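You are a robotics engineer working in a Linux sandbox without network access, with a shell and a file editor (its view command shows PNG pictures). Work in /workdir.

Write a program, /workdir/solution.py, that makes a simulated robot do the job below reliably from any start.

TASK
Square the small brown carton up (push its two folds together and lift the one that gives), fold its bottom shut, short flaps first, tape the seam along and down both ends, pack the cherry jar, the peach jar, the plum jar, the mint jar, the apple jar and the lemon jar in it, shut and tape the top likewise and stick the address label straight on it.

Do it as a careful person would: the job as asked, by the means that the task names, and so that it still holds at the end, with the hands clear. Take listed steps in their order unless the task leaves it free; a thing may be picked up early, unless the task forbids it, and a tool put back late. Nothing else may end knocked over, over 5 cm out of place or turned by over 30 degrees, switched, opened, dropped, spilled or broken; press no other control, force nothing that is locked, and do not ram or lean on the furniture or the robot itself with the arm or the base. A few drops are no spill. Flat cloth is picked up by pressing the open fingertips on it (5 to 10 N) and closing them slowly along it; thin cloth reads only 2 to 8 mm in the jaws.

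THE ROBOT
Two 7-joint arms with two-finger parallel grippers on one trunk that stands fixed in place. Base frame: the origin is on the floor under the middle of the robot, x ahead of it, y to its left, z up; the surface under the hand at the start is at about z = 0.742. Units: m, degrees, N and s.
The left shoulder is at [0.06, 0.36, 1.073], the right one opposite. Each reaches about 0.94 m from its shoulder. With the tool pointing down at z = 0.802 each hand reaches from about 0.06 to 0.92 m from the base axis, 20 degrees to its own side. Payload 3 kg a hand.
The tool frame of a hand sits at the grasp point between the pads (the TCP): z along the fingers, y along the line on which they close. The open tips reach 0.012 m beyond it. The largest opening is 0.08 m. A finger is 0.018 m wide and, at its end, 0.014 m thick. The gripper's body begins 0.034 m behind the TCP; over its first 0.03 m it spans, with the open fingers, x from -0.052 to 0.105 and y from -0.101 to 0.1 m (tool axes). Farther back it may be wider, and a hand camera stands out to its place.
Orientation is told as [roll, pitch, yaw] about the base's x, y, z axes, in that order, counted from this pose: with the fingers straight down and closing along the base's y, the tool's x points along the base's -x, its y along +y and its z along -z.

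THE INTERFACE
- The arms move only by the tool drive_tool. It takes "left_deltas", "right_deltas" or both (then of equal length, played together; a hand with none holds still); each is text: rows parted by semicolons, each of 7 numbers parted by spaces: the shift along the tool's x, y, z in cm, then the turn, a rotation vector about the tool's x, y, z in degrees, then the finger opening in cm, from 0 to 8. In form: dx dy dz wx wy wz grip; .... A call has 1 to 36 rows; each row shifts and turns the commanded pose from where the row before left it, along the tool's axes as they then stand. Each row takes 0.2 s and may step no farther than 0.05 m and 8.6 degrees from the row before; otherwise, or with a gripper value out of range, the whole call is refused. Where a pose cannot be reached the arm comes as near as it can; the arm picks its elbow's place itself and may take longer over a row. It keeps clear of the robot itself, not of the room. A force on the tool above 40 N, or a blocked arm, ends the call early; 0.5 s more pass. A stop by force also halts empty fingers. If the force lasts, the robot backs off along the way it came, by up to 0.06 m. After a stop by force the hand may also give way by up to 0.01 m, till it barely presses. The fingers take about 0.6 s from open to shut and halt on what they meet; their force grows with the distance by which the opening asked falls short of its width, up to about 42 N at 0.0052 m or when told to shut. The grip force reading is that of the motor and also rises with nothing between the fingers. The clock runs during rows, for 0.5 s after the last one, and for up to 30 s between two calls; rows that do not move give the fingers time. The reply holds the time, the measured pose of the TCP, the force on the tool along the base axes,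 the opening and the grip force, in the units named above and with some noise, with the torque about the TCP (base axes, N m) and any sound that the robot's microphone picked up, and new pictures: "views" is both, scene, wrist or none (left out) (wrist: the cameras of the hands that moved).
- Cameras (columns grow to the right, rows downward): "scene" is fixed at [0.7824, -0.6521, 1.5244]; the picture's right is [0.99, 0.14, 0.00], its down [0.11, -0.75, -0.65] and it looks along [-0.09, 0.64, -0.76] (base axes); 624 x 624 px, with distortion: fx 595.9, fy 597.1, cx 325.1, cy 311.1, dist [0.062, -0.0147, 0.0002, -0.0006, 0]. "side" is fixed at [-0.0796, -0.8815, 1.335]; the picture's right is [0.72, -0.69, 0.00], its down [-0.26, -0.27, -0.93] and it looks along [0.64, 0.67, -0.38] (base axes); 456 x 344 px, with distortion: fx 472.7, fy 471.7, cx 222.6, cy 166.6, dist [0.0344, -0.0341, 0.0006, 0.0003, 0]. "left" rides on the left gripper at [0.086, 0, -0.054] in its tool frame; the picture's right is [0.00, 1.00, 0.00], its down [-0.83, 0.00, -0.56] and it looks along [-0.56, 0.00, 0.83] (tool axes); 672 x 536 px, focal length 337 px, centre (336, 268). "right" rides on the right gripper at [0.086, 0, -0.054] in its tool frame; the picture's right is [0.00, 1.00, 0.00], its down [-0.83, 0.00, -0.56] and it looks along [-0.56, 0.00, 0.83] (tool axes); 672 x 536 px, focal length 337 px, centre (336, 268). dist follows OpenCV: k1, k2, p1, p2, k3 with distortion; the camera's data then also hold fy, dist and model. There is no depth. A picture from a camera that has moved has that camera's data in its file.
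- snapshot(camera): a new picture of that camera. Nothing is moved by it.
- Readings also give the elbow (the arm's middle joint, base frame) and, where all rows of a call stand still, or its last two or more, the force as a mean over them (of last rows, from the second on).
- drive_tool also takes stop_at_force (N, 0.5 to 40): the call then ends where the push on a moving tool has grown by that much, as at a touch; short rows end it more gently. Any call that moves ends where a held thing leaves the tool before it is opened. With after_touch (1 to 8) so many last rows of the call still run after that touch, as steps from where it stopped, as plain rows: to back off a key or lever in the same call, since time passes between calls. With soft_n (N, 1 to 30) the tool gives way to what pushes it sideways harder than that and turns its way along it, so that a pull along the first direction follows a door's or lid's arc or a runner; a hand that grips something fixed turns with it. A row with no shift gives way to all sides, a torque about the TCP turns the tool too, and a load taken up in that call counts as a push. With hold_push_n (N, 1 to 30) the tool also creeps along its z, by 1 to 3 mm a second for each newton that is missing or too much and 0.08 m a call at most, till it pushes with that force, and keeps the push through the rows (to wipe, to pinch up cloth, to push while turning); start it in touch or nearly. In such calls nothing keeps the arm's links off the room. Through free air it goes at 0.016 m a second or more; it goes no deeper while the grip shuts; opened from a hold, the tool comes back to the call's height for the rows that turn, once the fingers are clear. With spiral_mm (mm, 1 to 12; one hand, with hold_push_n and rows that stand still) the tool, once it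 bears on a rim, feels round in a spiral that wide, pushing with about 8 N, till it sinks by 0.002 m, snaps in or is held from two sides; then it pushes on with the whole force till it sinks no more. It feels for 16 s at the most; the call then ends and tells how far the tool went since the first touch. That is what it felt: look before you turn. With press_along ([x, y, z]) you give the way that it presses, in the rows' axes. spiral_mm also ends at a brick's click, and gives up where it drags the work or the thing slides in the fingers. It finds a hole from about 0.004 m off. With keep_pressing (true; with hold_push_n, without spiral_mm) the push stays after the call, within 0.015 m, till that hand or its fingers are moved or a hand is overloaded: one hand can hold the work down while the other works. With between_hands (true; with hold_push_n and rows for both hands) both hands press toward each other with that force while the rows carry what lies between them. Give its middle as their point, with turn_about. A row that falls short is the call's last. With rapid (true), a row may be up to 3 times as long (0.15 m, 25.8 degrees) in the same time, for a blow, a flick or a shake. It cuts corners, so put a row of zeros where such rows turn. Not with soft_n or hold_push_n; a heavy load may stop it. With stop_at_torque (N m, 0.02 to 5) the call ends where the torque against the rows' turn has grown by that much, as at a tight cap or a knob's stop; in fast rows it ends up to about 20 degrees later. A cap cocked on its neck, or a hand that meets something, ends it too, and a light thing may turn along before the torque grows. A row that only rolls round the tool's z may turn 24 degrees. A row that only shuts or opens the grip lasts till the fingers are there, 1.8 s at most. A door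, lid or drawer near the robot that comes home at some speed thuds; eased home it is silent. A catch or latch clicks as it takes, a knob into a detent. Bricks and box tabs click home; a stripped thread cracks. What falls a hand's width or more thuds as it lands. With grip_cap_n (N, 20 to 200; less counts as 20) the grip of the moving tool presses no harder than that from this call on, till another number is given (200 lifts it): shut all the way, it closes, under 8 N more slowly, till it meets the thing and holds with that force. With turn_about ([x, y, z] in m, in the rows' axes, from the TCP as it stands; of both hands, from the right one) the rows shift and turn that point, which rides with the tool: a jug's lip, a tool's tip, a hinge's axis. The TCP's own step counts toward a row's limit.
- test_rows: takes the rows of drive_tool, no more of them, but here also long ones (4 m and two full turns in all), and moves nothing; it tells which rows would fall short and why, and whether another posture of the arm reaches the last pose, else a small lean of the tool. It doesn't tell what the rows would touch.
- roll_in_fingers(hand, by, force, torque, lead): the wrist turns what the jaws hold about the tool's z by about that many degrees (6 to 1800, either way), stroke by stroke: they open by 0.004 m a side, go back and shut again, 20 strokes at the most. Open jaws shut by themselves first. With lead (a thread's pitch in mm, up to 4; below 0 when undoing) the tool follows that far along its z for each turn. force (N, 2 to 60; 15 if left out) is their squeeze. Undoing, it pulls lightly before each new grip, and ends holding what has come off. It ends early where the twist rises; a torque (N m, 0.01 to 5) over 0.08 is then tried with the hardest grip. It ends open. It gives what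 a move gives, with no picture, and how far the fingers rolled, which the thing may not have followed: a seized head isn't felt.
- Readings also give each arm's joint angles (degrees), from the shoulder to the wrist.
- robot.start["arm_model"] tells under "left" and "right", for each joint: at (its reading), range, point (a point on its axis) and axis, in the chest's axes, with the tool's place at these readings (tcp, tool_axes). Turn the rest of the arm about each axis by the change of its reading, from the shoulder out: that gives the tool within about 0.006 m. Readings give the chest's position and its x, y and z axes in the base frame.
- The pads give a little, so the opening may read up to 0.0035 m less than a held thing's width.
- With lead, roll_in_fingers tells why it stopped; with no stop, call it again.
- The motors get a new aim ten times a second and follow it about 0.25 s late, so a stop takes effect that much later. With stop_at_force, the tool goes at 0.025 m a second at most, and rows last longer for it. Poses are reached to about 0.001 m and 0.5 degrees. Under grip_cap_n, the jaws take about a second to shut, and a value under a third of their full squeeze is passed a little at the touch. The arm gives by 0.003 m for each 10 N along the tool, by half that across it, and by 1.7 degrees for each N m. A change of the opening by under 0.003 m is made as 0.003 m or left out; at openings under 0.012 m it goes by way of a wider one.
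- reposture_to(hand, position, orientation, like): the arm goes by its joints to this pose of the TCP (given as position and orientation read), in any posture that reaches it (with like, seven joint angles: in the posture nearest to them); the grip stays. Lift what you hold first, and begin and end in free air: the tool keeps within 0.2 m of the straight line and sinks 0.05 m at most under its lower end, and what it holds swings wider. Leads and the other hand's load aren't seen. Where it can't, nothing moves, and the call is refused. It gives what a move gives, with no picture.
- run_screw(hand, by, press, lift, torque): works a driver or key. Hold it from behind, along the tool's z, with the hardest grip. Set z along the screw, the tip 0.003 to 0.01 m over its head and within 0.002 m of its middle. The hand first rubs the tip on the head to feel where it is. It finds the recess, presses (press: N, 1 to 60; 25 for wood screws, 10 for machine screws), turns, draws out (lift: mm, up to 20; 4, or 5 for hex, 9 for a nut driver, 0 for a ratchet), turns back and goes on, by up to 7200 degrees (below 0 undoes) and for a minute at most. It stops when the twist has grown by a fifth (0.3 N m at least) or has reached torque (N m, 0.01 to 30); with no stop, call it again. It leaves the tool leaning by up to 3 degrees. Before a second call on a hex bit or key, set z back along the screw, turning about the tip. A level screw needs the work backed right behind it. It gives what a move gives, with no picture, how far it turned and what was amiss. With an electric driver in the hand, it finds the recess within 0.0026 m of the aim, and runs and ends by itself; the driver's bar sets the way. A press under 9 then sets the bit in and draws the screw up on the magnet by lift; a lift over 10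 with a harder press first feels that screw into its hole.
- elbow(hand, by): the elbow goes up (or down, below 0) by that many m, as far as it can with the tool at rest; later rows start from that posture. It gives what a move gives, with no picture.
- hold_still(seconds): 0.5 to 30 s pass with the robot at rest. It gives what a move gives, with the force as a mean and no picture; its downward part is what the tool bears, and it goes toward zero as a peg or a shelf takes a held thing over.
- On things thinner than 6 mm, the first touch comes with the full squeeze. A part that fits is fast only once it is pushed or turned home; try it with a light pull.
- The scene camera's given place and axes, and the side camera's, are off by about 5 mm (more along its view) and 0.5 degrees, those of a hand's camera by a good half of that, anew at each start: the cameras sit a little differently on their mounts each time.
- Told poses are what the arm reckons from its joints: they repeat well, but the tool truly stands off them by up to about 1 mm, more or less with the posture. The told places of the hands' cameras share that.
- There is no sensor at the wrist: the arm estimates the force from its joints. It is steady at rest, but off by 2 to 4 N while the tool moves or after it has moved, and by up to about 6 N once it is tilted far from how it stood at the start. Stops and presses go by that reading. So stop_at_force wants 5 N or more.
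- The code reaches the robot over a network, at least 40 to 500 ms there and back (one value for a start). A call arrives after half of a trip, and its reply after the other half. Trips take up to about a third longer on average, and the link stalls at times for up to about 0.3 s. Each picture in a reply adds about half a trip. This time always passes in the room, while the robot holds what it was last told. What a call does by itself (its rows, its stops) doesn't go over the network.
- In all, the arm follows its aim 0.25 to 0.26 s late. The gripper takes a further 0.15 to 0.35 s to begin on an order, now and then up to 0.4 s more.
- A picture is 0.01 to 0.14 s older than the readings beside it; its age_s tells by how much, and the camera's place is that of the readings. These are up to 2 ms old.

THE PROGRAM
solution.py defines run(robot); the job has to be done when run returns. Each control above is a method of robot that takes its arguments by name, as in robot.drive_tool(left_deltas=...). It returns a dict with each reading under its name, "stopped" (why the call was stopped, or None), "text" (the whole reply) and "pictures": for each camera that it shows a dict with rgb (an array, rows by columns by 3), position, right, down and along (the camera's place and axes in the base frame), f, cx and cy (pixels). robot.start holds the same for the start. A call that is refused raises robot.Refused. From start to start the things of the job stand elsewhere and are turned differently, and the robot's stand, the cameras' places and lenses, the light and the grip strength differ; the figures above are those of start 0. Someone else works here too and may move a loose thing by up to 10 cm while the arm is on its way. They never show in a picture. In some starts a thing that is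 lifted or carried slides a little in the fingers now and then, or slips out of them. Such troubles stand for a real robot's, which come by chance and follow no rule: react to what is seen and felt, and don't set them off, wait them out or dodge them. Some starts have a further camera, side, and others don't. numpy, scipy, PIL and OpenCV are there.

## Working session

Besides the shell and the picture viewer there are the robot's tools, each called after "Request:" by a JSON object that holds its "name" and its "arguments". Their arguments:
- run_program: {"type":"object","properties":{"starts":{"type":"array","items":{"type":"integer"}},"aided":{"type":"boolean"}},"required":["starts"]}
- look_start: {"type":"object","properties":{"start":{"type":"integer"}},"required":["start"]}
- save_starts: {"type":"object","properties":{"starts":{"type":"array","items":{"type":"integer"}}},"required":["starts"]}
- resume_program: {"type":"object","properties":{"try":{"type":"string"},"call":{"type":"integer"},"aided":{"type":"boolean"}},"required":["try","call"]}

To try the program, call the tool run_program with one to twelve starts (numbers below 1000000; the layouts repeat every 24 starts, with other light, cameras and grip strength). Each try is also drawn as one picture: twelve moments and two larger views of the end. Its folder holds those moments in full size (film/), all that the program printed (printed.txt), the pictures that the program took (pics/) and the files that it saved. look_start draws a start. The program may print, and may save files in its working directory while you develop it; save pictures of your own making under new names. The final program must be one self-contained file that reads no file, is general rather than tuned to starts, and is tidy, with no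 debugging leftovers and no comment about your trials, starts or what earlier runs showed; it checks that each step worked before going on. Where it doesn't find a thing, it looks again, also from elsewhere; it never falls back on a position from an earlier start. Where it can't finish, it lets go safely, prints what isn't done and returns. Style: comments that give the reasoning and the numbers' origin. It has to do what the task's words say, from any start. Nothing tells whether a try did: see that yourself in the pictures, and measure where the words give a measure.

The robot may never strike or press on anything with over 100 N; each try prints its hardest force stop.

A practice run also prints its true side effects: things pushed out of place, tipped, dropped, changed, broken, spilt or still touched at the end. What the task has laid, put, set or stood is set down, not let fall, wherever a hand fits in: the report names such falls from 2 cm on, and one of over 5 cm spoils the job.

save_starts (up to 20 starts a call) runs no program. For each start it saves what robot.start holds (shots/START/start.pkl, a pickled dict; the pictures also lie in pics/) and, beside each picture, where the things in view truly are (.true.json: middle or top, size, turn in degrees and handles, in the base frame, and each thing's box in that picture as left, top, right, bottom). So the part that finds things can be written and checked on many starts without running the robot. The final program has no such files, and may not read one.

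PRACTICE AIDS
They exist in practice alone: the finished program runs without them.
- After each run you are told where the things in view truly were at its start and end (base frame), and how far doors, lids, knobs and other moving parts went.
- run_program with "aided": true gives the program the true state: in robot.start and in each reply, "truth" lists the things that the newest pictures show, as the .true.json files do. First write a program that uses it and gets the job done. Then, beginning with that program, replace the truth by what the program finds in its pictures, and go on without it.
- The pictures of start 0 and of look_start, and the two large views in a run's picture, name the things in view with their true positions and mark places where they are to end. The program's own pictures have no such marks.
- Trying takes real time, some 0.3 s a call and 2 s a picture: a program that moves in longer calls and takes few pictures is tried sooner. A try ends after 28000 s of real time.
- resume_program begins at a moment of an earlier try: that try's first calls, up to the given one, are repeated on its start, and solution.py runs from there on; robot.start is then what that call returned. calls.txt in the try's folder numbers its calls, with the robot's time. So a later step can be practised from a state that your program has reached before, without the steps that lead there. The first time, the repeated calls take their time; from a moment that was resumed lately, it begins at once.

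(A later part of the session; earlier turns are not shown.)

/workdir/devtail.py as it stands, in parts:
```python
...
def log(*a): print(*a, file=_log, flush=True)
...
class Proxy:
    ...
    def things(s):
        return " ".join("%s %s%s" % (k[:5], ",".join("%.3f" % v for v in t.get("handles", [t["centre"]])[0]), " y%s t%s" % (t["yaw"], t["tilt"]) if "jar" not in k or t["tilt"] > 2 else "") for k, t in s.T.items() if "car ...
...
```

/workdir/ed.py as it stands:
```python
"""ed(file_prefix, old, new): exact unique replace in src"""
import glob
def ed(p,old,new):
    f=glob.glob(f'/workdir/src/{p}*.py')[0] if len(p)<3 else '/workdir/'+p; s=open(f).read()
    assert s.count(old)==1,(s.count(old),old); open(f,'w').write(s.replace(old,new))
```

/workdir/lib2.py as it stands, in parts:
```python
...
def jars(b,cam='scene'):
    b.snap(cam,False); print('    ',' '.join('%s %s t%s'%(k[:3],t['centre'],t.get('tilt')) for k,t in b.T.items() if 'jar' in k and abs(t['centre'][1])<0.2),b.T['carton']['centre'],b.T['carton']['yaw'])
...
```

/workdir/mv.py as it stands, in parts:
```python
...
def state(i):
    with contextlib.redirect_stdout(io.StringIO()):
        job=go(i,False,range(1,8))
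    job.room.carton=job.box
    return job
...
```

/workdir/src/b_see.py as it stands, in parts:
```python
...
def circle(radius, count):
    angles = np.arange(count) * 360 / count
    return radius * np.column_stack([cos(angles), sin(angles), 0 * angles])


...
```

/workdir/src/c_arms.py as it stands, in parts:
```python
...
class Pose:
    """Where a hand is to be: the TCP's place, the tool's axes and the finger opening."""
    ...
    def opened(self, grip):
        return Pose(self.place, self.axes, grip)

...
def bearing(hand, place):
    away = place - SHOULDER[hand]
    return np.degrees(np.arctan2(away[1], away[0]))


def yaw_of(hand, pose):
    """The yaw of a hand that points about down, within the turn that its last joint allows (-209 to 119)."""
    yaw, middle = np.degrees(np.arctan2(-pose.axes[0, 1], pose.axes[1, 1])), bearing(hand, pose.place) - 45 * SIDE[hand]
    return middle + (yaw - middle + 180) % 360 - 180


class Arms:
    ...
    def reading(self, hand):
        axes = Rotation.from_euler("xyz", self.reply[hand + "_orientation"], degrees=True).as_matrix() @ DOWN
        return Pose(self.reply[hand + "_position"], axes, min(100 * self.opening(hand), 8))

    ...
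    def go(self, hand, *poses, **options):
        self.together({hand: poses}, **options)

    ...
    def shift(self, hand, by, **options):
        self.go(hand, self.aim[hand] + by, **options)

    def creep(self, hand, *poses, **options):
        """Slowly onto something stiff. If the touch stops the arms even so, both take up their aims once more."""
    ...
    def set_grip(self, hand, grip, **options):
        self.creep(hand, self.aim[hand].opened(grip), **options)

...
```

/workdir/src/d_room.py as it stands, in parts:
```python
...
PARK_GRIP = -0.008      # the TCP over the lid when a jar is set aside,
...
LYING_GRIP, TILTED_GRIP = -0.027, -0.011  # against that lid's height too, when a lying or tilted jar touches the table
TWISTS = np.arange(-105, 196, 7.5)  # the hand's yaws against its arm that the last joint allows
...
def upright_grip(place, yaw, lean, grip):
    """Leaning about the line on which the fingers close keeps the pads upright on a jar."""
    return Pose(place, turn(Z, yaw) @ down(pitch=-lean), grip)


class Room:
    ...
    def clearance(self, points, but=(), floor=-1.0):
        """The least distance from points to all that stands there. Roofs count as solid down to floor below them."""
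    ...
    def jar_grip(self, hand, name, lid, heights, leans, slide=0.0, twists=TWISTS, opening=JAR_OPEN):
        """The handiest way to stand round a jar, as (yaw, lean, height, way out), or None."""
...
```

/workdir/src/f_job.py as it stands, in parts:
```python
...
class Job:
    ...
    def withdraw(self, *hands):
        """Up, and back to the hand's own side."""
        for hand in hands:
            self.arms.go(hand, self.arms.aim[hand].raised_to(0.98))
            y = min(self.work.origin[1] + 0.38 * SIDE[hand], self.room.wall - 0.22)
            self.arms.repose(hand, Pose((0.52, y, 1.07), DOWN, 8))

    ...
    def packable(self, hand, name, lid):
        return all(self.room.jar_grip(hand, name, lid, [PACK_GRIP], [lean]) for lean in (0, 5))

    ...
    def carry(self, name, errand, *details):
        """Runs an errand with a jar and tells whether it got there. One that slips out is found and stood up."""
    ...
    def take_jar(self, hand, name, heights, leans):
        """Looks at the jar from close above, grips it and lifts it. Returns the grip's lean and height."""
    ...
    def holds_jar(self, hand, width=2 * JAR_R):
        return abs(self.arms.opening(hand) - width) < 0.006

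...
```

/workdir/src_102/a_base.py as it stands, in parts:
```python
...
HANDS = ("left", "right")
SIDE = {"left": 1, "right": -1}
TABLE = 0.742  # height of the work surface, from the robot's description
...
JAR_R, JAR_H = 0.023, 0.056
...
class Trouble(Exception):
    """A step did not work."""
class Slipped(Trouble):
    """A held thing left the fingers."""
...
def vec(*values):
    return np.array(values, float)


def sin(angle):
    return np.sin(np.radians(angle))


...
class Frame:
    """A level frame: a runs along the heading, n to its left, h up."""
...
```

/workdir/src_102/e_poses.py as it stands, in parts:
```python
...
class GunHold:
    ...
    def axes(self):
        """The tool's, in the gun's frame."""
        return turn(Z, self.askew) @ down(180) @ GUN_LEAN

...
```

```bash
cd /workdir; ./L 112_start202 | cut -c1-170 | sed -n 10,62p; grep -n "STOP\|heard" runs/112_start202/log.txt | cut -c1-220
```

```text
  JARS lem 1.0,-1.1
298 shove_carton:1809  |r 0.671,-0.214,1.012 lag 0.1,0.1,0.1 F -0,-0,-0 g0.0/32 q13,17,1,105,-0,58,-46 
299 swing_to:1274  |r 0.611,0.024,0.944 lag -0.3,0.8,-0.2 F 1,-1,1 g0.0/32 q38,29,-4,98,2,54,64 
300 shove_carton:1811  |r 0.584,0.128,0.835 lag 0.3,0.4,-0.0 F 0,-0,0 g0.0/32 q45,46,-2,85,2,48,72 
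301 shove_carton:1811  |r 0.587,0.090,0.944 lag 0.4,-0.3,-0.1 F -0,2,0 g0.0/32 q43,32,-3,91,2,56,70 
302 flank:1010 RP |r 0.634,-0.041,0.995 lag -0.1,-0.1,0.0 F 0,2,-0 g0.0/32 q28,23,2,99,-1,58,-81 
303 flank:1010 RP |l 0.538,0.222,0.995 lag -0.1,0.1,0.2 F 0,-1,1 g64.5/0 q10,-3,6,134,0,49,-54 
304 side_views:1107  |l 0.541,0.213,0.984 lag -0.3,0.7,-0.2 F 0,-2,2 g79.9/0 q10,-1,7,134,0,47,-53 |r 0.631,-0.031,0.984 lag 0.2,0.3,-0.1 F -2,-1,2 g79.9/0 q28,24,2,99,-1
  LOC find_box:1096 top_outline 0.5836 0.0886 15.6 [-81.2 -84.6   0.5] share 0.74
      TRUTH box 0.5830 0.0875 0.7890 psi 15.5 age 0 ctn [0.605, 0.014, 0.789] y-165.0 t90 frbo 90 lewa 89 bawa 91 leto -1 frto -82 riwa 89 rito 1 bato -82
308 withdraw:1002  |l 0.541,0.213,0.984 lag -0.3,0.7,-0.1 F -0,-2,2 g79.9/0 q10,-1,7,134,0,47,-53 
309 withdraw:1004 RP |l 0.521,0.400,1.070 lag 0.7,-0.1,0.1 F 0,-1,2 g79.9/0 q-3,-14,-2,135,-0,60,-5 
310 look_below:1196  |r 0.631,-0.031,0.984 lag 0.2,0.2,-0.1 F -1,-2,0 g79.9/0 q28,24,2,99,-1,57,-80 
311 look_below:1198 RP |r 0.672,-0.214,1.013 lag 0.3,0.2,0.7 F -2,2,-0 g79.9/0 q16,17,-4,105,2,58,12 
  JARS lem 1.1,-0.8
313 look_below:1198 RP |r 0.672,-0.214,1.012 lag 0.2,0.3,0.4 F -1,0,0 g79.9/0 q10,17,3,105,-1,58,-76 
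  JARS lem 0.6,-0.8
315 look_below:1198 RP |r 0.671,-0.214,1.012 lag 0.1,0.0,0.4 F -1,0,-0 g79.9/0 q18,17,-5,105,2,58,33 
  JARS lem 1.0,-1.1
317 look_below:1198 RP |r 0.672,-0.215,1.012 lag 0.4,-0.2,-0.3 F -0,1,-2 g79.9/0 q12,17,1,105,-0,58,-47 
  JARS lem 1.1,-0.9
319 swing_to:1274  |r 0.669,-0.144,0.933 lag -0.2,0.1,0.8 F 0,-1,1 g79.9/0 q14,26,6,104,-3,50,-58 
320 straddle:1240  |r 0.669,-0.144,0.797 lag -0.4,0.3,0.6 F -2,0,-0 g67.9/0 q15,40,5,104,-5,36,-57 
321 straddle:1241  |r 0.670,-0.144,0.772 lag 0.3,0.1,0.9 F -1,-0,-0 g67.9/0 q15,43,5,103,-6,34,-57 
322 stand_up:1227  |r 0.670,-0.144,0.772 lag 0.4,0.1,1.2 F -1,-1,1 g47.7/41 q15,43,5,103,-6,34,-57 
323 set_down:1339  |r 0.669,-0.144,0.894 lag -0.3,0.4,0.6 F 0,-1,-1 g47.7/41 q15,29,5,105,-3,46,-58 
324 swing_to:1274  |r 0.591,-0.127,0.895 lag -0.0,-0.0,1.1 F 0,-0,-1 g46.1/40 q37,20,-14,121,7,40,62 
325 set_down:1342  |r 0.590,-0.127,0.782 lag -0.6,-0.6,0.7 F 1,-1,-0 g46.1/40 q35,34,-11,119,13,28,59 
326 set_down:1343  |r 0.591,-0.127,0.772 lag 0.3,-0.1,1.5 F -1,-2,1 g46.1/41 q35,35,-10,119,13,27,58 
327 set_down:1344  |r 0.592,-0.127,0.772 lag 0.5,-0.1,1.0 F -0,-1,4 g64.0/0 q35,35,-10,119,14,27,58 
328 set_down:1345  |r 0.591,-0.126,0.772 lag -0.0,0.4,0.6 F -1,-0,0 g64.0/0 q13,41,4,105,30,54,38 
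329 stand_up:1227  |r 0.591,-0.127,0.772 lag 0.2,0.3,0.7 F -1,-0,0 g45.6/41 q13,41,4,105,30,54,38 
330 set_down:1339  |r 0.590,-0.127,0.910 lag -0.6,-0.1,0.4 F -0,-1,-2 g44.8/38 q13,26,4,108,27,66,45 
331 swing_to:1274  |r 0.591,-0.117,0.910 lag -0.4,0.1,0.8 F 0,-0,1 g44.8/37 q-17,24,36,120,26,43,-109 
332 set_down:1342  |r 0.591,-0.117,0.799 lag -0.0,-0.1,1.6 F -1,1,-2 g44.8/37 q-12,38,32,118,24,32,-114 
333 set_down:1343  |r 0.591,-0.117,0.788 lag -0.3,0.1,1.3 F -2,-1,2 g44.8/37 q-12,40,31,118,23,31,-114 
334 set_down:1344  |r 0.591,-0.117,0.788 lag -0.3,0.1,1.3 F -2,-1,3 g63.8/0 q-12,40,31,118,23,31,-114 
335 set_down:1345  |r 0.591,-0.117,0.788 lag -0.3,0.1,1.3 F -2,-1,3 g63.8/0 q-12,40,31,118,23,31,-114 
336 look_below:1196  |r 0.590,-0.117,0.983 lag -0.6,0.2,0.6 F -1,-0,-0 g79.8/0 q-18,16,38,118,28,52,-107 
337 look_below:1198 RP |r 0.592,-0.117,1.012 lag 0.5,-0.1,0.3 F -2,-1,1 g79.8/0 q25,10,-1,115,0,55,24 
  JARS lem 1.0,-0.6 app 0.9,-0.7
339 look_below:1198 RP |r 0.591,-0.117,1.012 lag 0.3,0.1,0.5 F -1,-1,-2 g79.8/0 q18,10,6,115,-1,56,-64 
  JARS app 0.7,-1.1
341 take_jar:1280  |r 0.591,-0.117,1.013 lag 0.3,0.1,0.6 F -1,-1,-2 g63.8/0 q18,10,6,115,-1,56,-64 
342 swing_to:1274  |r 0.597,-0.135,0.932 lag 0.7,-0.1,0.2 F 1,0,1 g63.8/0 q21,15,1,122,6,40,-57 
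343 take_jar:1287  |r 0.597,-0.135,0.858 lag 0.2,0.1,-0.0 F -1,-1,1 g63.8/0 q20,23,2,123,6,31,-58 
  JARS app 0.9,0.1
345 lift_jar:1307  |r 0.597,-0.134,0.802 lag 0.2,-0.1,-0.1 F 0,-1,1 g63.8/0 q20,30,3,122,6,25,-59 
346 lift_jar:1308  |r 0.597,-0.134,0.802 lag 0.1,-0.0,-0.1 F -0,-1,1 g45.1/41 q20,30,3,122,6,25,-59 
347 lift_jar:1310  |r 0.597,-0.134,0.822 lag -0.1,-0.1,-0.3 F -1,0,-2 g45.1/41 q20,28,3,122,6,27,-58 
348 pack_jar:1830  |r 0.597,-0.134,0.932 lag -0.2,-0.0,-0.1 F 0,-1,-3 g45.1/40 q19,15,3,122,5,40,-57 
349 swing_to:1274  |r 0.586,-0.087,0.945 lag 0.0,0.2,0.3 F 1,0,0 g45.1/41 q11,19,17,112,-6,54,-164 
350 pack_jar:1832  |r 0.540,0.062,0.894 lag 0.3,0.9,0.0 F -1,1,-2 g45.1/42 q23,31,20,103,-11,52,-148 
2:289 look_below:1196  |r 0.671,-0.214,0.983 lag 0.1,0.5,1.2 F -1,0,-0 g79.9/0 q8,17,6,110,-6,49,42 heard: thud 
```

```bash
cd /workdir; cat > exp.py <<'E'
arms.reply=P.r.start
for h in HANDS: arms.aim[h]=arms.reading(h).opened(0 if h=="right" else 8)
job.box=Frame(0.5836,0.0886,15.6,job.box.origin[2]); job.room.carton=job.box
for n in ("cherry","peach","plum","mint"): del job.room.jars[n]
job.packed=[vec(0,-0.027),vec(0,0.027),vec(0.05,0.048),vec(0.05,-0.015)]
p=arms.aim["right"]; side=p.axes[:,1]*np.sign(p.axes[1,1]); log(p.place,side)
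goal=Pose(vec(*(job.room.jars["lemon"]+0.069*side)[:2],p.place[2]),p.axes,0)
arms.go("right",p+0.08*Z,goal+0.08*Z,goal+0.01*Z,step=0.02); arms.creep("right",goal); arms.set_grip("right",5.0)
arms.go("right",goal.opened(5.0)+0.08*Z,step=0.01)
def slip(*a): raise Slipped("x")
job.carry("apple",slip)
log(P.state()); log(P.things())
raise Trouble("exp done")
E
EXP=exp.py ./mk 8 110_start202:8; sed -n 399,403p runs/112_start202/calls.txt
```

```text
('110_start202', 8) resume call 288
399 800.6 s drive_tool
400 802.7 s drive_tool
401 804.9 s drive_tool
402 806.6 s drive_tool
403 808.8 s drive_tool
```

Request:
{"name": "resume_program", "arguments": {"try": "112_start202", "call": 401, "aided": true}}

```text
start 202: the program ran to its end; ended at 808 s after 2 calls; force stops 1, the hardest at 44 N; side effects: gift apple was dropped, not set down; picture: runs/113_start202/film.png
truly, at the start (base frame, m): small brown carton middle [0.66, 0.186, 0.744], turned -74.0 degrees; cherry jar middle [0.614, 0.363, 0.77], turned -24.0 degrees; small brown carton inside top [0.622, 0.175, 0.82], turned -74.0 degrees; peach jar middle [0.691, 0.346, 0.77], turned -88.0 degrees; plum jar middle [0.783, 0.356, 0.77], turned 14.0 degrees; mint jar middle [0.609, -0.121, 0.77], turned -52.0 degrees; apple jar middle [0.671, -0.212, 0.77], turned 102.0 degrees; lemon jar middle [0.767, -0.12, 0.77], turned 71.0 degrees; address label middle [0.871, -0.216, 0.817], turned -63.0 degrees; small brown carton right bottom flap middle [0.632, -0.009, 0.746], turned to -0.0 degrees (shut 90.0, open 0.0); small brown carton back bottom flap middle [0.62, 0.018, 0.753], turned to 0.0 degrees (shut 90.0, open 0.0); small brown carton left bottom flap middle [0.574, 0.193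, 0.75], turned to 0.0 degrees (shut 90.0, open 0.0); small brown carton front bottom flap middle [0.579, 0.163, 0.744], turned to 0.0 degrees (shut 90.0, open 0.0); small brown carton left wall middle [0.651, 0.215, 0.75], turned to 2.0 degrees (shut 90.0, open 0.0); small brown carton back wall middle [0.701, 0.041, 0.753], turned to 178.0 degrees (shut 90.0, open 0.0); small brown carton left top flap middle [0.728, 0.237, 0.75], turned to 0.0 degrees (shut 90.0, open 0.0)
truly, at the end (base frame, m): small brown carton middle [0.613, 0.014, 0.789], turned -161.0 degrees; cherry jar middle [0.596, 0.06, 0.774], turned -56.0 degrees; small brown carton inside top [0.588, 0.087, 0.75], turned -161.0 degrees; peach jar middle [0.578, 0.112, 0.774], turned -118.0 degrees; plum jar middle [0.619, 0.149, 0.777], turned 30.0 degrees; mint jar middle [0.635, 0.086, 0.777], turned -12.0 degrees; apple jar middle [0.671, -0.214, 0.77], turned 102.0 degrees; lemon jar middle [0.639, -0.287, 0.77], turned 74.0 degrees; address label middle [0.871, -0.216, 0.817], turned -63.0 degrees; label feeder middle [0.895, -0.204, 0.779], turned -63.0 degrees; small brown carton front top flap middle [0.625, -0.021, 0.84], turned to -82.3 degrees (shut 90.0, open 0.0); small brown carton front bottom flap middle [0.601, 0.051, 0.744], turned to 90.1 degrees (shut 90.0, open 0.0); small brown carton back top flap middle [0.549, 0.195, 0.84], turned to -82.2 degrees (shut 90.0, open 0.0); small brown carton right bottom flap middle [0.522, 0.066, 0.747], turned to 89.8 degrees (shut 90.0, open 0.0); small brown carton left bottom flap middle [0.652, 0.108, 0.747], turned to 89.8 degrees (shut 90.0, open 0.0); small brown carton right wall middle [0.486, 0.053, 0.789], turned to 88.8 degrees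 (shut 90.0, open 0.0)
truly, parts that move: small brown carton right bottom flap turns from 90 (shut) to 0 (open) degrees: -0 at the start, -0 to 89.8 on the way, 89.8 at the end; small brown carton back bottom flap turns from 90 (shut) to 0 (open) degrees: 0 at the start, 0 to 90.1 on the way, 90.1 at the end; small brown carton left bottom flap turns from 90 (shut) to 0 (open) degrees: 0 at the start, 0 to 89.8 on the way, 89.8 at the end; small brown carton front bottom flap turns from 90 (shut) to 0 (open) degrees: 0 at the start, 0 to 90.1 on the way, 90.1 at the end; small brown carton left wall turns from 90 (shut) to 0 (open) degrees: 2 at the start, 2 to 88.8 on the way, 88.8 at the end; small brown carton back wall turns from 90 (shut) to 0 (open) degrees: 178 at the start, 91.2 to 178 on the way, 91.2 at the end; small brown carton left top flap turns from 90 (shut) to 0 (open) degrees: 0 at the start, -0.9 to 0 on the way, -0.9 at the end; small brown carton front top flap turns from 90 (shut) to 0 (open) degrees: -82.2 at the start, -111.4 to -82.1 on the way, -82.3 at the end
```

```bash
cd /workdir; ./L 113_start202 | cut -c1-170
```

```text
resumed from 110_start202 8
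[ 0.591  -0.1263  0.7728] [0.6922 0.7217 0.0035]
289   |r 0.689,-0.238,0.811 lag 0.3,-0.6,27.8 F 0,-1,2 g9.9/0 q24,38,-13,106,14,38,46 STOP stopped in row 16 (right hand): the force on the tool passed its limit at 44 N 
== TROUBLE stopped in row 16 (right hand): the force on the tool passed its limit at 44 N (the readings are from after th ['<module>:8', 'go:609', 'together:633', 'note:6
    TRUTH box 0.5995 0.0570 0.7890 psi 2.0 age 2 ctn [0.613, 0.014, 0.789] y-161.0 t90 ribo 90 lebo 90 frbo 90 lewa 89 bawa 91 leto -1 frto -82 riwa 89 rito 1 bato -82
    cherr 0.596,0.060,0.774 peach 0.578,0.112,0.774 plum  0.619,0.149,0.777 mint  0.635,0.086,0.777 apple 0.671,-0.214,0.770 lemon 0.639,-0.287,0.770 addre 0.871,-0.216,0
```

```bash
cd /workdir; cat > exp.py <<'E'
job.room.carton=job.box
job.withdraw("left")
lean,h=job.take_jar("right","apple",[PARK_GRIP],[-28,28,-24,24])
p=arms.aim["right"]; yaw=yaw_of("right",p); log("yaw",yaw,"lean",lean,p.place)
arms.go("right",p+0.03*Z)
place=vec(0.69,-0.215,TABLE+JAR_H-0.011)
arms.go("right",upright_grip(place+0.05*Z,yaw,-lean,0),upright_grip(place+0.005*Z,yaw,-lean,0),step=0.015)
arms.set_grip("right",6.4); arms.shift("right",0.1*Z); log(P.state()); log(P.things())
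old=job.straddle; count=[0]
def straddle(hand,name,place,heading,slack,opening):
    count[0]+=1
    if count[0]==1: return None
    g=old(hand,name,place,heading,slack,opening); log("straddle",place,heading,opening,g); return g
job.straddle=straddle
def slip(*a): raise Slipped("x")
job.carry("apple",slip)
log(P.state()); log(P.things())
raise Trouble("exp done")
E
EXP=exp.py ./mk 8 110_start202:8
```

```text
('110_start202', 8) resume call 288
```

Request:
{"name": "resume_program", "arguments": {"try": "110_start202", "call": 288, "aided": true}}

```text
start 202: the program ran to its end; ended at 839 s after 110 calls; force stops 0; side effects: none; picture: runs/114_start202/film.png
truly, at the start (base frame, m): small brown carton middle [0.66, 0.186, 0.744], turned -74.0 degrees; cherry jar middle [0.614, 0.363, 0.77], turned -24.0 degrees; small brown carton inside top [0.622, 0.175, 0.82], turned -74.0 degrees; peach jar middle [0.691, 0.346, 0.77], turned -88.0 degrees; plum jar middle [0.783, 0.356, 0.77], turned 14.0 degrees; mint jar middle [0.609, -0.121, 0.77], turned -52.0 degrees; apple jar middle [0.671, -0.212, 0.77], turned 102.0 degrees; lemon jar middle [0.767, -0.12, 0.77], turned 71.0 degrees; address label middle [0.871, -0.216, 0.817], turned -63.0 degrees; small brown carton right bottom flap middle [0.632, -0.009, 0.746], turned to -0.0 degrees (shut 90.0, open 0.0); small brown carton back bottom flap middle [0.62, 0.018, 0.753], turned to 0.0 degrees (shut 90.0, open 0.0); small brown carton left bottom flap middle [0.574, 0.193, 0.75], turned to 0.0 degrees (shut 90.0, open 0.0); small brown carton front bottom flap middle [0.579, 0.163, 0.744], turned to 0.0 degrees (shut 90.0, open 0.0); small brown carton left wall middle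 [0.651, 0.215, 0.75], turned to 2.0 degrees (shut 90.0, open 0.0); small brown carton back wall middle [0.701, 0.041, 0.753], turned to 178.0 degrees (shut 90.0, open 0.0); small brown carton left top flap middle [0.728, 0.237, 0.75], turned to 0.0 degrees (shut 90.0, open 0.0)
truly, at the end (base frame, m): small brown carton middle [0.639, -0.044, 0.789], turned -160.0 degrees; cherry jar middle [0.592, 0.525, 0.77], turned 30.0 degrees; small brown carton inside top [0.613, 0.028, 0.75], turned -160.0 degrees; peach jar middle [0.802, 0.263, 0.77], turned -94.0 degrees; plum jar middle [0.783, 0.356, 0.77], turned 14.0 degrees; mint jar middle [0.59, -0.237, 0.77], turned -63.0 degrees; apple jar middle [0.661, -0.174, 0.765], turned 92.0 degrees; lemon jar middle [0.639, -0.287, 0.77], turned 74.0 degrees; address label middle [0.871, -0.216, 0.817], turned -63.0 degrees; small brown carton front top flap middle [0.652, -0.08, 0.84], turned to -82.2 degrees (shut 90.0, open 0.0); small brown carton front bottom flap middle [0.626, -0.008, 0.744], turned to 90.1 degrees (shut 90.0, open 0.0); small brown carton right bottom flap middle [0.547, 0.005, 0.748], turned to 89.8 degrees (shut 90.0, open 0.0); small brown carton right wall middle [0.511, -0.008, 0.789], turned to 88.8 degrees (shut 90.0, open 0.0); small brown carton left bottom flap middle [0.677, 0.05, 0.748], turned to 89.8 degrees (shut 90.0, open 0.0); label feeder middle [0.895, -0.204, 0.779], turned -63.0 degrees; small brown carton right top flap middle [0.512, -0.008, 0.869], turned to 1.0 degrees (shut 90.0, open 0.0)
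truly, parts that move: small brown carton right bottom flap turns from 90 (shut) to 0 (open) degrees: -0 at the start, -0 to 89.8 on the way, 89.8 at the end; small brown carton back bottom flap turns from 90 (shut) to 0 (open) degrees: 0 at the start, 0 to 0 on the way, 0 at the end; small brown carton left bottom flap turns from 90 (shut) to 0 (open) degrees: 0 at the start, 0 to 89.8 on the way, 89.8 at the end; small brown carton front bottom flap turns from 90 (shut) to 0 (open) degrees: 0 at the start, 0 to 90.1 on the way, 90.1 at the end; small brown carton left wall turns from 90 (shut) to 0 (open) degrees: 2 at the start, 2 to 88.8 on the way, 88.8 at the end; small brown carton back wall turns from 90 (shut) to 0 (open) degrees: 178 at the start, 91.2 to 178 on the way, 91.2 at the end; small brown carton left top flap turns from 90 (shut) to 0 (open) degrees: 0 at the start, -0.9 to 0 on the way, -0.9 at the end; small brown carton front top flap turns from 90 (shut) to 0 (open) degrees: -82.3 at the start, -82.3 to -82.2 on the way, -82.2 at the end
```

```bash
cd /workdir; ./L 114_start202 | cut -c1-190 | grep -v "JARS\|look_below"
```

```text
resumed from 110_start202 8
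289 withdraw:1002  |l 0.569,0.146,0.985 lag -0.6,0.4,0.2 F -0,-1,1 g79.7/0 q33,7,-10,124,2,49,-49 
290 withdraw:1004 RP |l 0.520,0.401,1.070 lag -0.3,0.6,-0.2 F 0,-1,1 g79.7/0 q-4,-14,-1,135,0,60,-5 
291 take_jar:1280  |r 0.658,-0.098,0.985 lag 0.3,0.1,0.1 F -0,1,0 g63.6/0 q23,23,1,100,-0,57,-86 
292 swing_to:1274  |r 0.673,-0.213,0.932 lag 0.5,0.1,0.3 F -1,1,1 g63.6/0 q30,30,-13,98,-16,65,-54 
293 take_jar:1287  |r 0.672,-0.213,0.858 lag 0.2,-0.1,0.1 F 1,-1,0 g63.6/0 q29,36,-12,99,-16,58,-52 
295 lift_jar:1307  |r 0.671,-0.212,0.790 lag 0.2,-0.2,0.5 F 0,2,-0 g63.6/0 q29,44,-12,98,-16,52,-50 
296 lift_jar:1308  |r 0.671,-0.212,0.791 lag 0.1,-0.2,0.6 F 0,2,0 g46.1/41 q29,44,-12,98,-16,52,-50 
297 lift_jar:1310  |r 0.671,-0.213,0.811 lag -0.1,-0.3,0.7 F 0,1,-3 g46.1/41 q29,41,-12,99,-17,54,-51 
yaw 80.97425838249592 lean -24 [ 0.6712 -0.2123  0.81  ]
298   |r 0.671,-0.212,0.841 lag -0.1,0.1,0.6 F 2,0,-2 g46.1/41 q30,38,-13,99,-16,56,-52 
299   |r 0.691,-0.215,0.792 lag 1.1,-0.4,0.5 F 0,-0,0 g46.1/41 q-6,41,17,108,26,28,-97 
300   |r 0.691,-0.215,0.792 lag 0.8,-0.4,0.5 F -1,-1,2 g64.0/0 q-6,41,17,108,26,28,-97 
301   |r 0.689,-0.215,0.892 lag -0.8,-0.1,0.0 F -1,1,-0 g64.0/0 q-6,29,17,111,25,37,-92 
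TRUTH box 0.6125 0.0240 0.7890 psi 20.2 age 0 ctn [0.641, -0.048, 0.789] y-160.0 t90 ribo 90 lebo 90 frbo 90 lewa 89 leto -1 frto -82 riwa 89 rito 1
cherr 0.592,0.525,0.770 peach 0.802,0.263,0.770 plum  0.783,0.356,0.770 mint  0.590,-0.237,0.770 apple 0.692,-0.223,0.765 y173.0 t90 lemon 0.639,-0.287,0.770 addre 0.871,-0.216,0.817 y-63.0 
312 swing_to:1274  |r 0.691,-0.223,0.931 lag 0.1,-0.4,-0.7 F 0,-0,1 g79.9/0 q17,31,-7,95,8,64,17 
313 straddle:1240  |r 0.691,-0.223,0.796 lag 0.2,-0.2,-0.1 F -1,0,1 g79.9/0 q16,43,-6,95,10,51,15 
314 straddle:1241  |r 0.690,-0.223,0.771 lag -1.1,-0.4,-0.4 F 0,2,0 g79.9/0 q16,46,-5,95,10,49,15 
straddle [ 0.691 -0.223  0.77 ] 350 8 (np.float64(-10.250306092660322), -10, -0.027, array([0., 0., 0.]))
315 stand_up:1227  |r 0.690,-0.223,0.770 lag -0.7,-0.0,-0.5 F 2,0,1 g56.6/41 q16,46,-5,94,10,49,15 
316 set_down:1339  |r 0.690,-0.223,0.893 lag -0.8,-0.4,-0.6 F 0,-1,-3 g56.6/41 q17,34,-6,96,8,60,17 
317 swing_to:1274  |r 0.660,-0.186,0.893 lag -0.7,0.5,-0.3 F -0,-0,1 g56.6/41 q12,26,7,110,-18,46,-75 
318 set_down:1342  |r 0.660,-0.187,0.781 lag -1.1,0.2,-0.2 F 0,-1,0 g56.6/41 q13,39,4,108,-23,35,-71 
319 set_down:1343  |r 0.660,-0.187,0.771 lag -1.3,0.2,-0.4 F 1,-1,-2 g56.6/41 q13,40,4,108,-23,34,-70 
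320 set_down:1344  |r 0.660,-0.187,0.771 lag -1.3,0.2,-0.3 F 1,-1,-1 g63.6/0 q13,40,4,108,-23,34,-70 
321 set_down:1345  |r 0.660,-0.187,0.771 lag -1.3,0.2,-0.4 F 1,-1,-1 g63.6/0 q13,40,4,108,-23,34,-70 
straddle [ 0.6616 -0.1747  0.77  ] 20 6.800000000000001 None
331 swing_to:1274  |r 0.656,-0.177,0.932 lag 0.4,-0.7,0.4 F 0,1,-0 g79.7/0 q10,22,8,110,-4,48,-88 
332 straddle:1240  |r 0.656,-0.176,0.797 lag 0.4,0.5,0.9 F -0,0,-0 g79.7/0 q11,37,6,110,-7,34,-86 
333 straddle:1241  |r 0.656,-0.177,0.772 lag 0.4,-0.0,0.6 F -1,-1,-1 g79.7/0 q12,40,5,109,-6,32,-86 
straddle [ 0.656  -0.1768  0.77  ] 110 8 (np.float64(107.0875567136477), 0, -0.027, array([0., 0., 0.]))
334 stand_up:1227  |r 0.656,-0.177,0.772 lag 0.3,-0.1,0.6 F -2,-1,-2 g56.3/41 q12,40,5,109,-6,32,-86 
335 set_down:1339  |r 0.656,-0.176,0.894 lag -0.0,0.4,0.4 F -0,0,-2 g56.3/40 q10,26,7,111,-4,44,-87 
336 swing_to:1274  |r 0.660,-0.177,0.894 lag -0.6,-0.0,0.3 F -0,-1,-1 g56.3/41 q12,26,5,110,-3,44,-73 
337 set_down:1342  |r 0.661,-0.177,0.782 lag -0.0,-0.2,1.0 F -1,1,-1 g56.3/41 q13,39,4,108,-5,33,-72 
338 set_down:1343  |r 0.661,-0.177,0.771 lag -0.2,-0.1,0.5 F 0,-0,-1 g56.3/41 q13,40,4,108,-5,32,-72 
339 set_down:1344  |r 0.661,-0.177,0.771 lag -0.2,-0.1,0.5 F 0,0,0 g64.3/0 q13,40,4,108,-5,32,-72 
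340 set_down:1345  |r 0.661,-0.177,0.771 lag -0.2,-0.1,0.5 F 0,0,0 g64.3/0 q13,40,4,108,-5,32,-72 
straddle [ 0.668  -0.1788  0.77  ] 0 6.800000000000001 None
350 swing_to:1274  |r 0.662,-0.179,0.932 lag -0.0,-0.3,-0.3 F 1,0,1 g79.9/0 q12,23,5,109,-3,48,-73 
351 straddle:1240  |r 0.662,-0.179,0.796 lag 0.3,-0.0,0.4 F 0,-1,1 g79.9/0 q12,37,4,109,-5,34,-72 
352 straddle:1241  |r 0.662,-0.179,0.771 lag 0.2,-0.0,0.5 F -0,1,0 g79.9/0 q12,40,4,108,-5,32,-72 
straddle [ 0.662  -0.1788  0.77  ] 90 8 (np.float64(91.75265544374813), 0, -0.027, array([0., 0., 0.]))
353 stand_up:1227  |r 0.662,-0.179,0.771 lag 0.1,-0.0,0.5 F -0,1,0 g56.3/41 q12,40,4,108,-5,32,-72 
354 set_down:1339  |r 0.661,-0.179,0.894 lag -0.5,-0.3,0.8 F -0,-1,-1 g56.3/41 q13,26,4,110,-3,44,-73 
355 swing_to:1274  |r 0.661,-0.177,0.894 lag 0.4,-0.4,0.8 F 1,-2,-0 g56.3/41 q13,26,4,110,-3,44,-73 
356 set_down:1342  |r 0.661,-0.177,0.782 lag -0.0,-0.4,1.0 F -0,-2,-2 g56.3/41 q13,39,4,108,-5,33,-72 
357 set_down:1343  |r 0.661,-0.177,0.772 lag -0.3,-0.2,0.8 F -1,-1,-1 g56.3/41 q13,40,4,108,-5,32,-72 
358 set_down:1344  |r 0.661,-0.177,0.772 lag -0.3,-0.2,0.9 F -1,-0,0 g64.3/0 q13,40,4,108,-5,32,-72 
359 set_down:1345  |r 0.661,-0.177,0.772 lag -0.3,-0.2,0.8 F -1,-0,0 g64.3/0 q13,40,4,108,-5,32,-72 
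straddle [ 0.668  -0.1758  0.77  ] 0 6.800000000000001 None
369 swing_to:1274  |r 0.662,-0.176,0.932 lag 0.3,-0.2,0.5 F -1,0,1 g79.9/0 q11,23,7,108,-4,49,-73 
370 straddle:1240  |r 0.662,-0.175,0.796 lag -0.2,0.3,0.3 F 1,-0,1 g79.9/0 q13,37,4,108,-4,34,-72 
371 straddle:1241  |r 0.662,-0.176,0.772 lag 0.1,-0.0,0.8 F -1,-1,2 g79.9/0 q13,40,4,107,-5,32,-72 
straddle [ 0.662  -0.1758  0.77  ] 90 8 (np.float64(92.01409880717156), 0, -0.027, array([0., 0., 0.]))
372 stand_up:1227  |r 0.662,-0.176,0.772 lag -0.0,-0.0,0.9 F 0,-1,2 g56.1/42 q13,40,4,108,-5,32,-72 
373 set_down:1339  |r 0.661,-0.176,0.894 lag -0.6,-0.6,0.7 F -1,-2,-1 g56.1/41 q12,26,6,109,-4,44,-73 
374 swing_to:1274  |r 0.661,-0.177,0.894 lag -0.0,-0.0,0.7 F -1,-1,-2 g56.1/41 q12,26,6,110,-4,44,-73 
375 set_down:1342  |r 0.661,-0.177,0.781 lag -0.0,0.1,0.4 F -2,1,0 g56.1/41 q14,39,4,108,-4,33,-72 
376 set_down:1343  |r 0.661,-0.177,0.772 lag -0.1,-0.0,0.8 F 1,-0,0 g56.1/41 q14,40,3,108,-4,32,-72 
377 set_down:1344  |r 0.661,-0.177,0.772 lag -0.1,-0.0,0.9 F 1,-1,0 g64.1/0 q14,40,3,108,-4,32,-72 
378 set_down:1345  |r 0.661,-0.177,0.772 lag -0.1,-0.0,0.9 F 1,-1,1 g64.1/0 q14,40,3,108,-4,32,-72 
straddle [ 0.668  -0.1788  0.77  ] 0 6.800000000000001 None
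388 swing_to:1274  |r 0.661,-0.179,0.932 lag -0.7,0.2,0.1 F -1,1,-2 g79.9/0 q11,23,6,109,-3,48,-73 
389 straddle:1240  |r 0.662,-0.179,0.797 lag 0.3,-0.0,1.1 F 0,-2,1 g79.9/0 q13,37,4,109,-4,34,-73 
390 straddle:1241  |r 0.662,-0.179,0.772 lag -0.0,0.2,0.9 F 1,-1,1 g79.9/0 q13,40,4,108,-4,32,-72 
straddle [ 0.662  -0.1788  0.77  ] 90 8 (np.float64(91.75265544374813), 0, -0.027, array([0., 0., 0.]))
391 stand_up:1227  |r 0.662,-0.179,0.772 lag -0.1,0.2,0.9 F 1,-2,1 g56.1/41 q13,40,4,108,-4,32,-72 
392 set_down:1339  |r 0.662,-0.179,0.894 lag 0.2,-0.2,0.4 F -2,-0,-2 g56.1/41 q12,26,5,109,-3,44,-73 
393 swing_to:1274  |r 0.660,-0.177,0.895 lag -0.5,-0.7,1.3 F 1,-3,0 g56.1/41 q12,26,5,110,-3,44,-73 
394 set_down:1342  |r 0.661,-0.177,0.781 lag -0.1,-0.7,0.2 F -2,-2,1 g56.1/41 q12,39,5,108,-5,33,-72 
395 set_down:1343  |r 0.661,-0.177,0.772 lag 0.2,-0.7,0.9 F -1,-1,-0 g56.1/41 q12,40,4,108,-5,32,-71 
396 set_down:1344  |r 0.661,-0.177,0.772 lag 0.3,-0.7,0.9 F -2,-0,1 g64.1/0 q12,40,4,108,-5,32,-71 
397 set_down:1345  |r 0.661,-0.177,0.772 lag 0.2,-0.7,0.9 F -1,-0,0 g64.1/0 q12,40,4,108,-5,32,-71 
== TROUBLE the apple jar slipped out and does not get back on its foot ['<module>:16', 'carry:1190']
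    TRUTH box 0.6115 0.0280 0.7890 psi 19.7 age 11 ctn [0.639, -0.044, 0.789] y-160.0 t90 ribo 90 lebo 90 frbo 90 frto -82 riwa 89 rito 1
    cherr 0.592,0.525,0.770 peach 0.802,0.263,0.770 plum  0.783,0.356,0.770 mint  0.590,-0.237,0.770 apple 0.661,-0.174,0.765 y92.0 t90 lemon 0.639,-0.287,0.770 addre 0.871,-0.216,0.817 y-63
```

```bash
cd /workdir; cat > /tmp/e.py <<'E'
from ed import ed
ed('f','''        over = vec(*place[:2], TABLE + JAR_H)
        twists = TWISTS[abs(sin(bearing(hand, over) - SIDE[hand] * TWISTS - heading)) < sin(slack)]
        grip = self.room.jar_grip(hand, name, over, [LYING_GRIP], (0, -10, 10, -20), 0, twists, opening)
        if grip:
            pose = upright_grip(over + LYING_GRIP * Z, *grip[:2], opening)
''','''        grip = self.room.lying_grip(hand, name, place, heading, slack, opening)
        if grip:
            pose = upright_grip(vec(*place[:2], TABLE + JAR_H + LYING_GRIP), *grip[:2], opening)
''')
ed('f','''        """Lowers the fingers round a lying jar, within slack of square to the heading. Returns the grip, or None."""''','''        """Lowers the open fingers round a lying jar. Returns the grip, or None where there is no room."""''')
ed('d','''    def any_grip(''','''    def lying_grip(self, hand, name, place, heading, slack, opening):
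        """The same for a jar on its side, with the jaws across the heading, give or take slack."""
        over = vec(*place[:2], TABLE + JAR_H)
        twists = TWISTS[abs(sin(bearing(hand, over) - SIDE[hand] * TWISTS - heading)) < sin(slack)]
        return self.jar_grip(hand, name, over, [LYING_GRIP], (0, -10, 10), 0, twists, opening)

    def any_grip(''')
ed('f','''        roomy = [(0.04, True)] * (height == LYING_GRIP)  # the fingers then fit round it whichever way it lies
        for space, final in roomy + [(0.022, True), (0.012, True)] + [(0.008, False)] * at_need:
            for spot in spots:
                if room.clearance(spot + circle(JAR_R, 12) - JAR_H * Z, [name]) > space:
                    grip = room.jar_grip(hand, name, spot, [height], [lean])
                    if grip and (not final or self.packable(hand, name, spot)):
                        return spot, grip[0]
''','''        endways = height == LYING_GRIP and self.holds_jar(hand, JAR_H)  # the next grip is then square to this one
        for space, final in [(0.022, True), (0.012, True)] + [(0.008, False)] * at_need:
            for spot in spots:
                if room.clearance(spot + circle(JAR_R, 12) - JAR_H * Z, [name]) > space:
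                    grip = room.jar_grip(hand, name, spot, [height], [lean])
                    if grip and endways and not room.lying_grip(hand, name, spot, grip[0] + 90, 5, 8):
                        continue
                    if grip and (not final or self.packable(hand, name, spot)):
                        return spot, grip[0]
''')
E
python3 /tmp/e.py; awk 'length>120' src/*.py; EXP=exp.py ./mk 8 110_start202:8
```

```text
('110_start202', 8) resume call 288
```

Request:
{"name": "resume_program", "arguments": {"try": "110_start202", "call": 288, "aided": true}}

```text
start 202: the program ran to its end; ended at 715 s after 66 calls; force stops 0; side effects: none; picture: runs/115_start202/film.png
truly, at the start (base frame, m): small brown carton middle [0.66, 0.186, 0.744], turned -74.0 degrees; cherry jar middle [0.614, 0.363, 0.77], turned -24.0 degrees; small brown carton inside top [0.622, 0.175, 0.82], turned -74.0 degrees; peach jar middle [0.691, 0.346, 0.77], turned -88.0 degrees; plum jar middle [0.783, 0.356, 0.77], turned 14.0 degrees; mint jar middle [0.609, -0.121, 0.77], turned -52.0 degrees; apple jar middle [0.671, -0.212, 0.77], turned 102.0 degrees; lemon jar middle [0.767, -0.12, 0.77], turned 71.0 degrees; address label middle [0.871, -0.216, 0.817], turned -63.0 degrees; small brown carton right bottom flap middle [0.632, -0.009, 0.746], turned to -0.0 degrees (shut 90.0, open 0.0); small brown carton back bottom flap middle [0.62, 0.018, 0.753], turned to 0.0 degrees (shut 90.0, open 0.0); small brown carton left bottom flap middle [0.574, 0.193, 0.75], turned to 0.0 degrees (shut 90.0, open 0.0); small brown carton front bottom flap middle [0.579, 0.163, 0.744], turned to 0.0 degrees (shut 90.0, open 0.0); small brown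 carton left wall middle [0.651, 0.215, 0.75], turned to 2.0 degrees (shut 90.0, open 0.0); small brown carton back wall middle [0.701, 0.041, 0.753], turned to 178.0 degrees (shut 90.0, open 0.0); small brown carton left top flap middle [0.728, 0.237, 0.75], turned to 0.0 degrees (shut 90.0, open 0.0)
truly, at the end (base frame, m): small brown carton middle [0.64, -0.045, 0.789], turned -159.0 degrees; cherry jar middle [0.592, 0.525, 0.77], turned 30.0 degrees; small brown carton inside top [0.613, 0.027, 0.75], turned -159.0 degrees; peach jar middle [0.802, 0.263, 0.77], turned -94.0 degrees; plum jar middle [0.783, 0.356, 0.77], turned 14.0 degrees; mint jar middle [0.59, -0.237, 0.77], turned -63.0 degrees; apple jar middle [0.656, -0.193, 0.77], turned -88.0 degrees; lemon jar middle [0.639, -0.287, 0.77], turned 74.0 degrees; address label middle [0.871, -0.216, 0.817], turned -63.0 degrees; small brown carton front top flap middle [0.653, -0.08, 0.84], turned to -82.3 degrees (shut 90.0, open 0.0); small brown carton right top flap middle [0.512, -0.011, 0.869], turned to 1.0 degrees (shut 90.0, open 0.0); small brown carton left top flap middle [0.712, 0.064, 0.869], turned to -0.9 degrees (shut 90.0, open 0.0); small brown carton right wall middle [0.511, -0.011, 0.789], turned to 88.8 degrees (shut 90.0, open 0.0); small brown carton front bottom flap middle [0.626, -0.009, 0.744], turned to 90.1 degrees (shut 90.0, open 0.0); small brown carton left wall middle [0.712, 0.064, 0.789], turned to 88.8 degrees (shut 90.0, open 0.0); small brown carton right bottom flap middle [0.547, 0.003, 0.748], turned to 89.8 degrees (shut 90.0, open 0.0)
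truly, parts that move: small brown carton right bottom flap turns from 90 (shut) to 0 (open) degrees: -0 at the start, -0 to 89.8 on the way, 89.8 at the end; small brown carton back bottom flap turns from 90 (shut) to 0 (open) degrees: 0 at the start, 0 to 90.1 on the way, 90.1 at the end; small brown carton left bottom flap turns from 90 (shut) to 0 (open) degrees: 0 at the start, 0 to 89.8 on the way, 89.8 at the end; small brown carton front bottom flap turns from 90 (shut) to 0 (open) degrees: 0 at the start, 0 to 90.1 on the way, 90.1 at the end; small brown carton left wall turns from 90 (shut) to 0 (open) degrees: 2 at the start, 2 to 88.8 on the way, 88.8 at the end; small brown carton back wall turns from 90 (shut) to 0 (open) degrees: 178 at the start, 91.2 to 178 on the way, 91.2 at the end; small brown carton left top flap turns from 90 (shut) to 0 (open) degrees: 0 at the start, -0.9 to 0 on the way, -0.9 at the end; small brown carton front top flap turns from 90 (shut) to 0 (open) degrees: -82.3 at the start, -111.5 to -82.2 on the way, -82.3 at the end
```

```bash
cd /workdir; ./L 115_start202 | cut -c1-150 | grep -v "JARS\|look_below" | tail -n +15
```

```text
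TRUTH box 0.6125 0.0240 0.7890 psi 20.2 age 0 ctn [0.641, -0.048, 0.789] y-160.0 t90 ribo 90 lebo 90 frbo 90 lewa 89 leto -1 frto -82 riwa 89 rito 1
cherr 0.592,0.525,0.770 peach 0.802,0.263,0.770 plum  0.783,0.356,0.770 mint  0.590,-0.237,0.770 apple 0.692,-0.223,0.765 y173.0 t90 lemon 0.639,-0.28
312 swing_to:1280  |r 0.692,-0.223,0.932 lag 0.7,-0.0,-0.4 F 0,1,-1 g79.9/0 q18,31,-8,94,8,65,17 
313 straddle:1244  |r 0.691,-0.224,0.796 lag -0.3,-0.6,0.0 F -2,-0,1 g79.9/0 q17,43,-6,95,10,52,15 
314 straddle:1245  |r 0.691,-0.223,0.771 lag -0.1,0.1,0.0 F -2,0,0 g79.9/0 q16,46,-6,94,10,50,15 
straddle [ 0.691 -0.223  0.77 ] 350 8 (np.float64(-10.250306092660322), -10, -0.027, array([0., 0., 0.]))
315 stand_up:1233  |r 0.691,-0.223,0.771 lag -0.1,0.1,0.0 F -2,0,0 g56.6/41 q16,46,-6,94,10,50,15 
316 set_down:1345  |r 0.691,-0.223,0.893 lag -0.2,-0.2,-0.3 F -1,-2,-2 g56.6/41 q17,34,-6,96,8,61,17 
317 swing_to:1280  |r 0.680,-0.207,0.892 lag -0.6,-0.4,-1.1 F 0,1,-1 g56.6/41 q14,30,2,102,-12,54,-51 
318 set_down:1348  |r 0.681,-0.206,0.781 lag -0.2,0.3,0.0 F -1,1,-1 g56.6/41 q14,42,1,100,-14,43,-48 
319 set_down:1349  |r 0.680,-0.207,0.771 lag -0.6,-0.2,0.2 F -0,-2,-0 g56.6/40 q14,44,1,100,-14,42,-48 
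320 set_down:1350  |r 0.680,-0.207,0.771 lag -0.6,-0.2,0.2 F -0,-2,0 g63.6/0 q14,44,1,100,-14,42,-48 
321 set_down:1351  |r 0.680,-0.207,0.771 lag -0.7,-0.2,0.2 F -0,-1,0 g63.6/0 q14,44,1,100,-14,42,-48 
331 swing_to:1280  |r 0.689,-0.198,0.931 lag 0.6,-0.6,-0.6 F -0,1,2 g79.7/0 q22,26,-9,104,5,50,34 
332 straddle:1244  |r 0.688,-0.198,0.796 lag -0.2,0.2,-0.2 F -0,0,1 g67.6/0 q22,40,-8,103,9,37,32 
333 straddle:1245  |r 0.687,-0.198,0.771 lag -0.5,0.0,0.1 F -1,-2,-1 g67.6/0 q22,43,-7,103,9,35,32 
straddle [ 0.6879 -0.1978  0.77  ] 350 6.800000000000001 (np.float64(-23.018671937458162), 0, -0.027, array([0., 0., 0.]))
334 stand_up:1233  |r 0.687,-0.198,0.771 lag -0.5,-0.1,0.2 F -1,-2,-1 g47.6/41 q22,43,-7,103,9,35,32 
335 set_down:1345  |r 0.688,-0.198,0.894 lag -0.3,-0.2,0.1 F -1,0,-1 g47.6/41 q23,30,-9,105,6,46,34 
336 swing_to:1280  |r 0.650,-0.177,0.893 lag -0.5,-0.2,-0.1 F -1,2,-2 g47.6/40 q29,26,-12,112,7,44,55 
337 set_down:1348  |r 0.651,-0.177,0.781 lag -0.1,-0.6,0.3 F -0,-0,0 g47.6/41 q26,38,-9,111,11,32,52 
338 set_down:1349  |r 0.651,-0.177,0.772 lag 0.2,-0.3,0.7 F -0,0,3 g47.6/41 q26,40,-9,110,12,32,52 
339 set_down:1350  |r 0.651,-0.177,0.772 lag 0.2,-0.2,0.7 F 0,0,3 g63.6/0 q26,40,-9,110,12,32,52 
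340 set_down:1351  |r 0.651,-0.177,0.772 lag 0.3,-0.1,1.0 F -1,0,2 g63.6/0 q8,48,4,92,25,62,37 
341 stand_up:1233  |r 0.651,-0.177,0.771 lag -0.0,-0.1,0.2 F -1,-1,2 g45.1/41 q8,48,4,92,25,62,37 
342 set_down:1345  |r 0.651,-0.178,0.909 lag -0.4,-0.9,-0.6 F -1,-0,0 g45.1/41 q8,34,3,94,24,73,42 
343 swing_to:1280  |r 0.651,-0.167,0.910 lag -0.3,-0.1,0.8 F -2,-1,2 g45.1/41 q-22,32,36,109,17,50,-108 
344 set_down:1348  |r 0.650,-0.167,0.797 lag -0.5,0.3,-0.4 F -1,1,0 g45.1/40 q-18,45,32,107,13,40,-111 
345 set_down:1349  |r 0.650,-0.167,0.788 lag -0.8,-0.1,0.9 F -1,0,0 g45.1/40 q-18,46,32,107,13,39,-112 
346 set_down:1350  |r 0.650,-0.167,0.788 lag -0.7,-0.0,0.6 F -1,0,1 g64.1/0 q-18,46,32,107,13,39,-112 
347 set_down:1351  |r 0.650,-0.167,0.788 lag -0.7,-0.0,0.6 F -1,0,1 g64.1/0 q-18,46,32,107,13,39,-112 
TRUTH box 0.6115 0.0265 0.7890 psi 20.5 age 0 ctn [0.64, -0.045, 0.789] y-159.0 t90 ribo 90 frbo 90 lewa 89 leto -1 frto -82 riwa 89 rito 1
cherr 0.592,0.525,0.770 peach 0.802,0.263,0.770 plum  0.783,0.356,0.770 mint  0.590,-0.237,0.770 apple 0.656,-0.193,0.770 lemon 0.639,-0.287,0.770 add
== TROUBLE exp done ['<module>:18']
    TRUTH box 0.6115 0.0265 0.7890 psi 20.5 age 0 ctn [0.64, -0.045, 0.789] y-159.0 t90 ribo 90 frbo 90 lewa 89 leto -1 frto -82 riwa 89 rito 1
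    cherr 0.592,0.525,0.770 peach 0.802,0.263,0.770 plum  0.783,0.356,0.770 mint  0.590,-0.237,0.770 apple 0.656,-0.193,0.770 lemon 0.639,-0.287,0.770
```

```bash
cd /workdir; ./mk final; cp solution.py final_116.py; (./fk > /dev/null 2>&1; echo done; grep -c LAYOUT /tmp/f.txt; grep -c TROUBLE /tmp/f.txt); ./mk 11
```

```text
done
24
0
```

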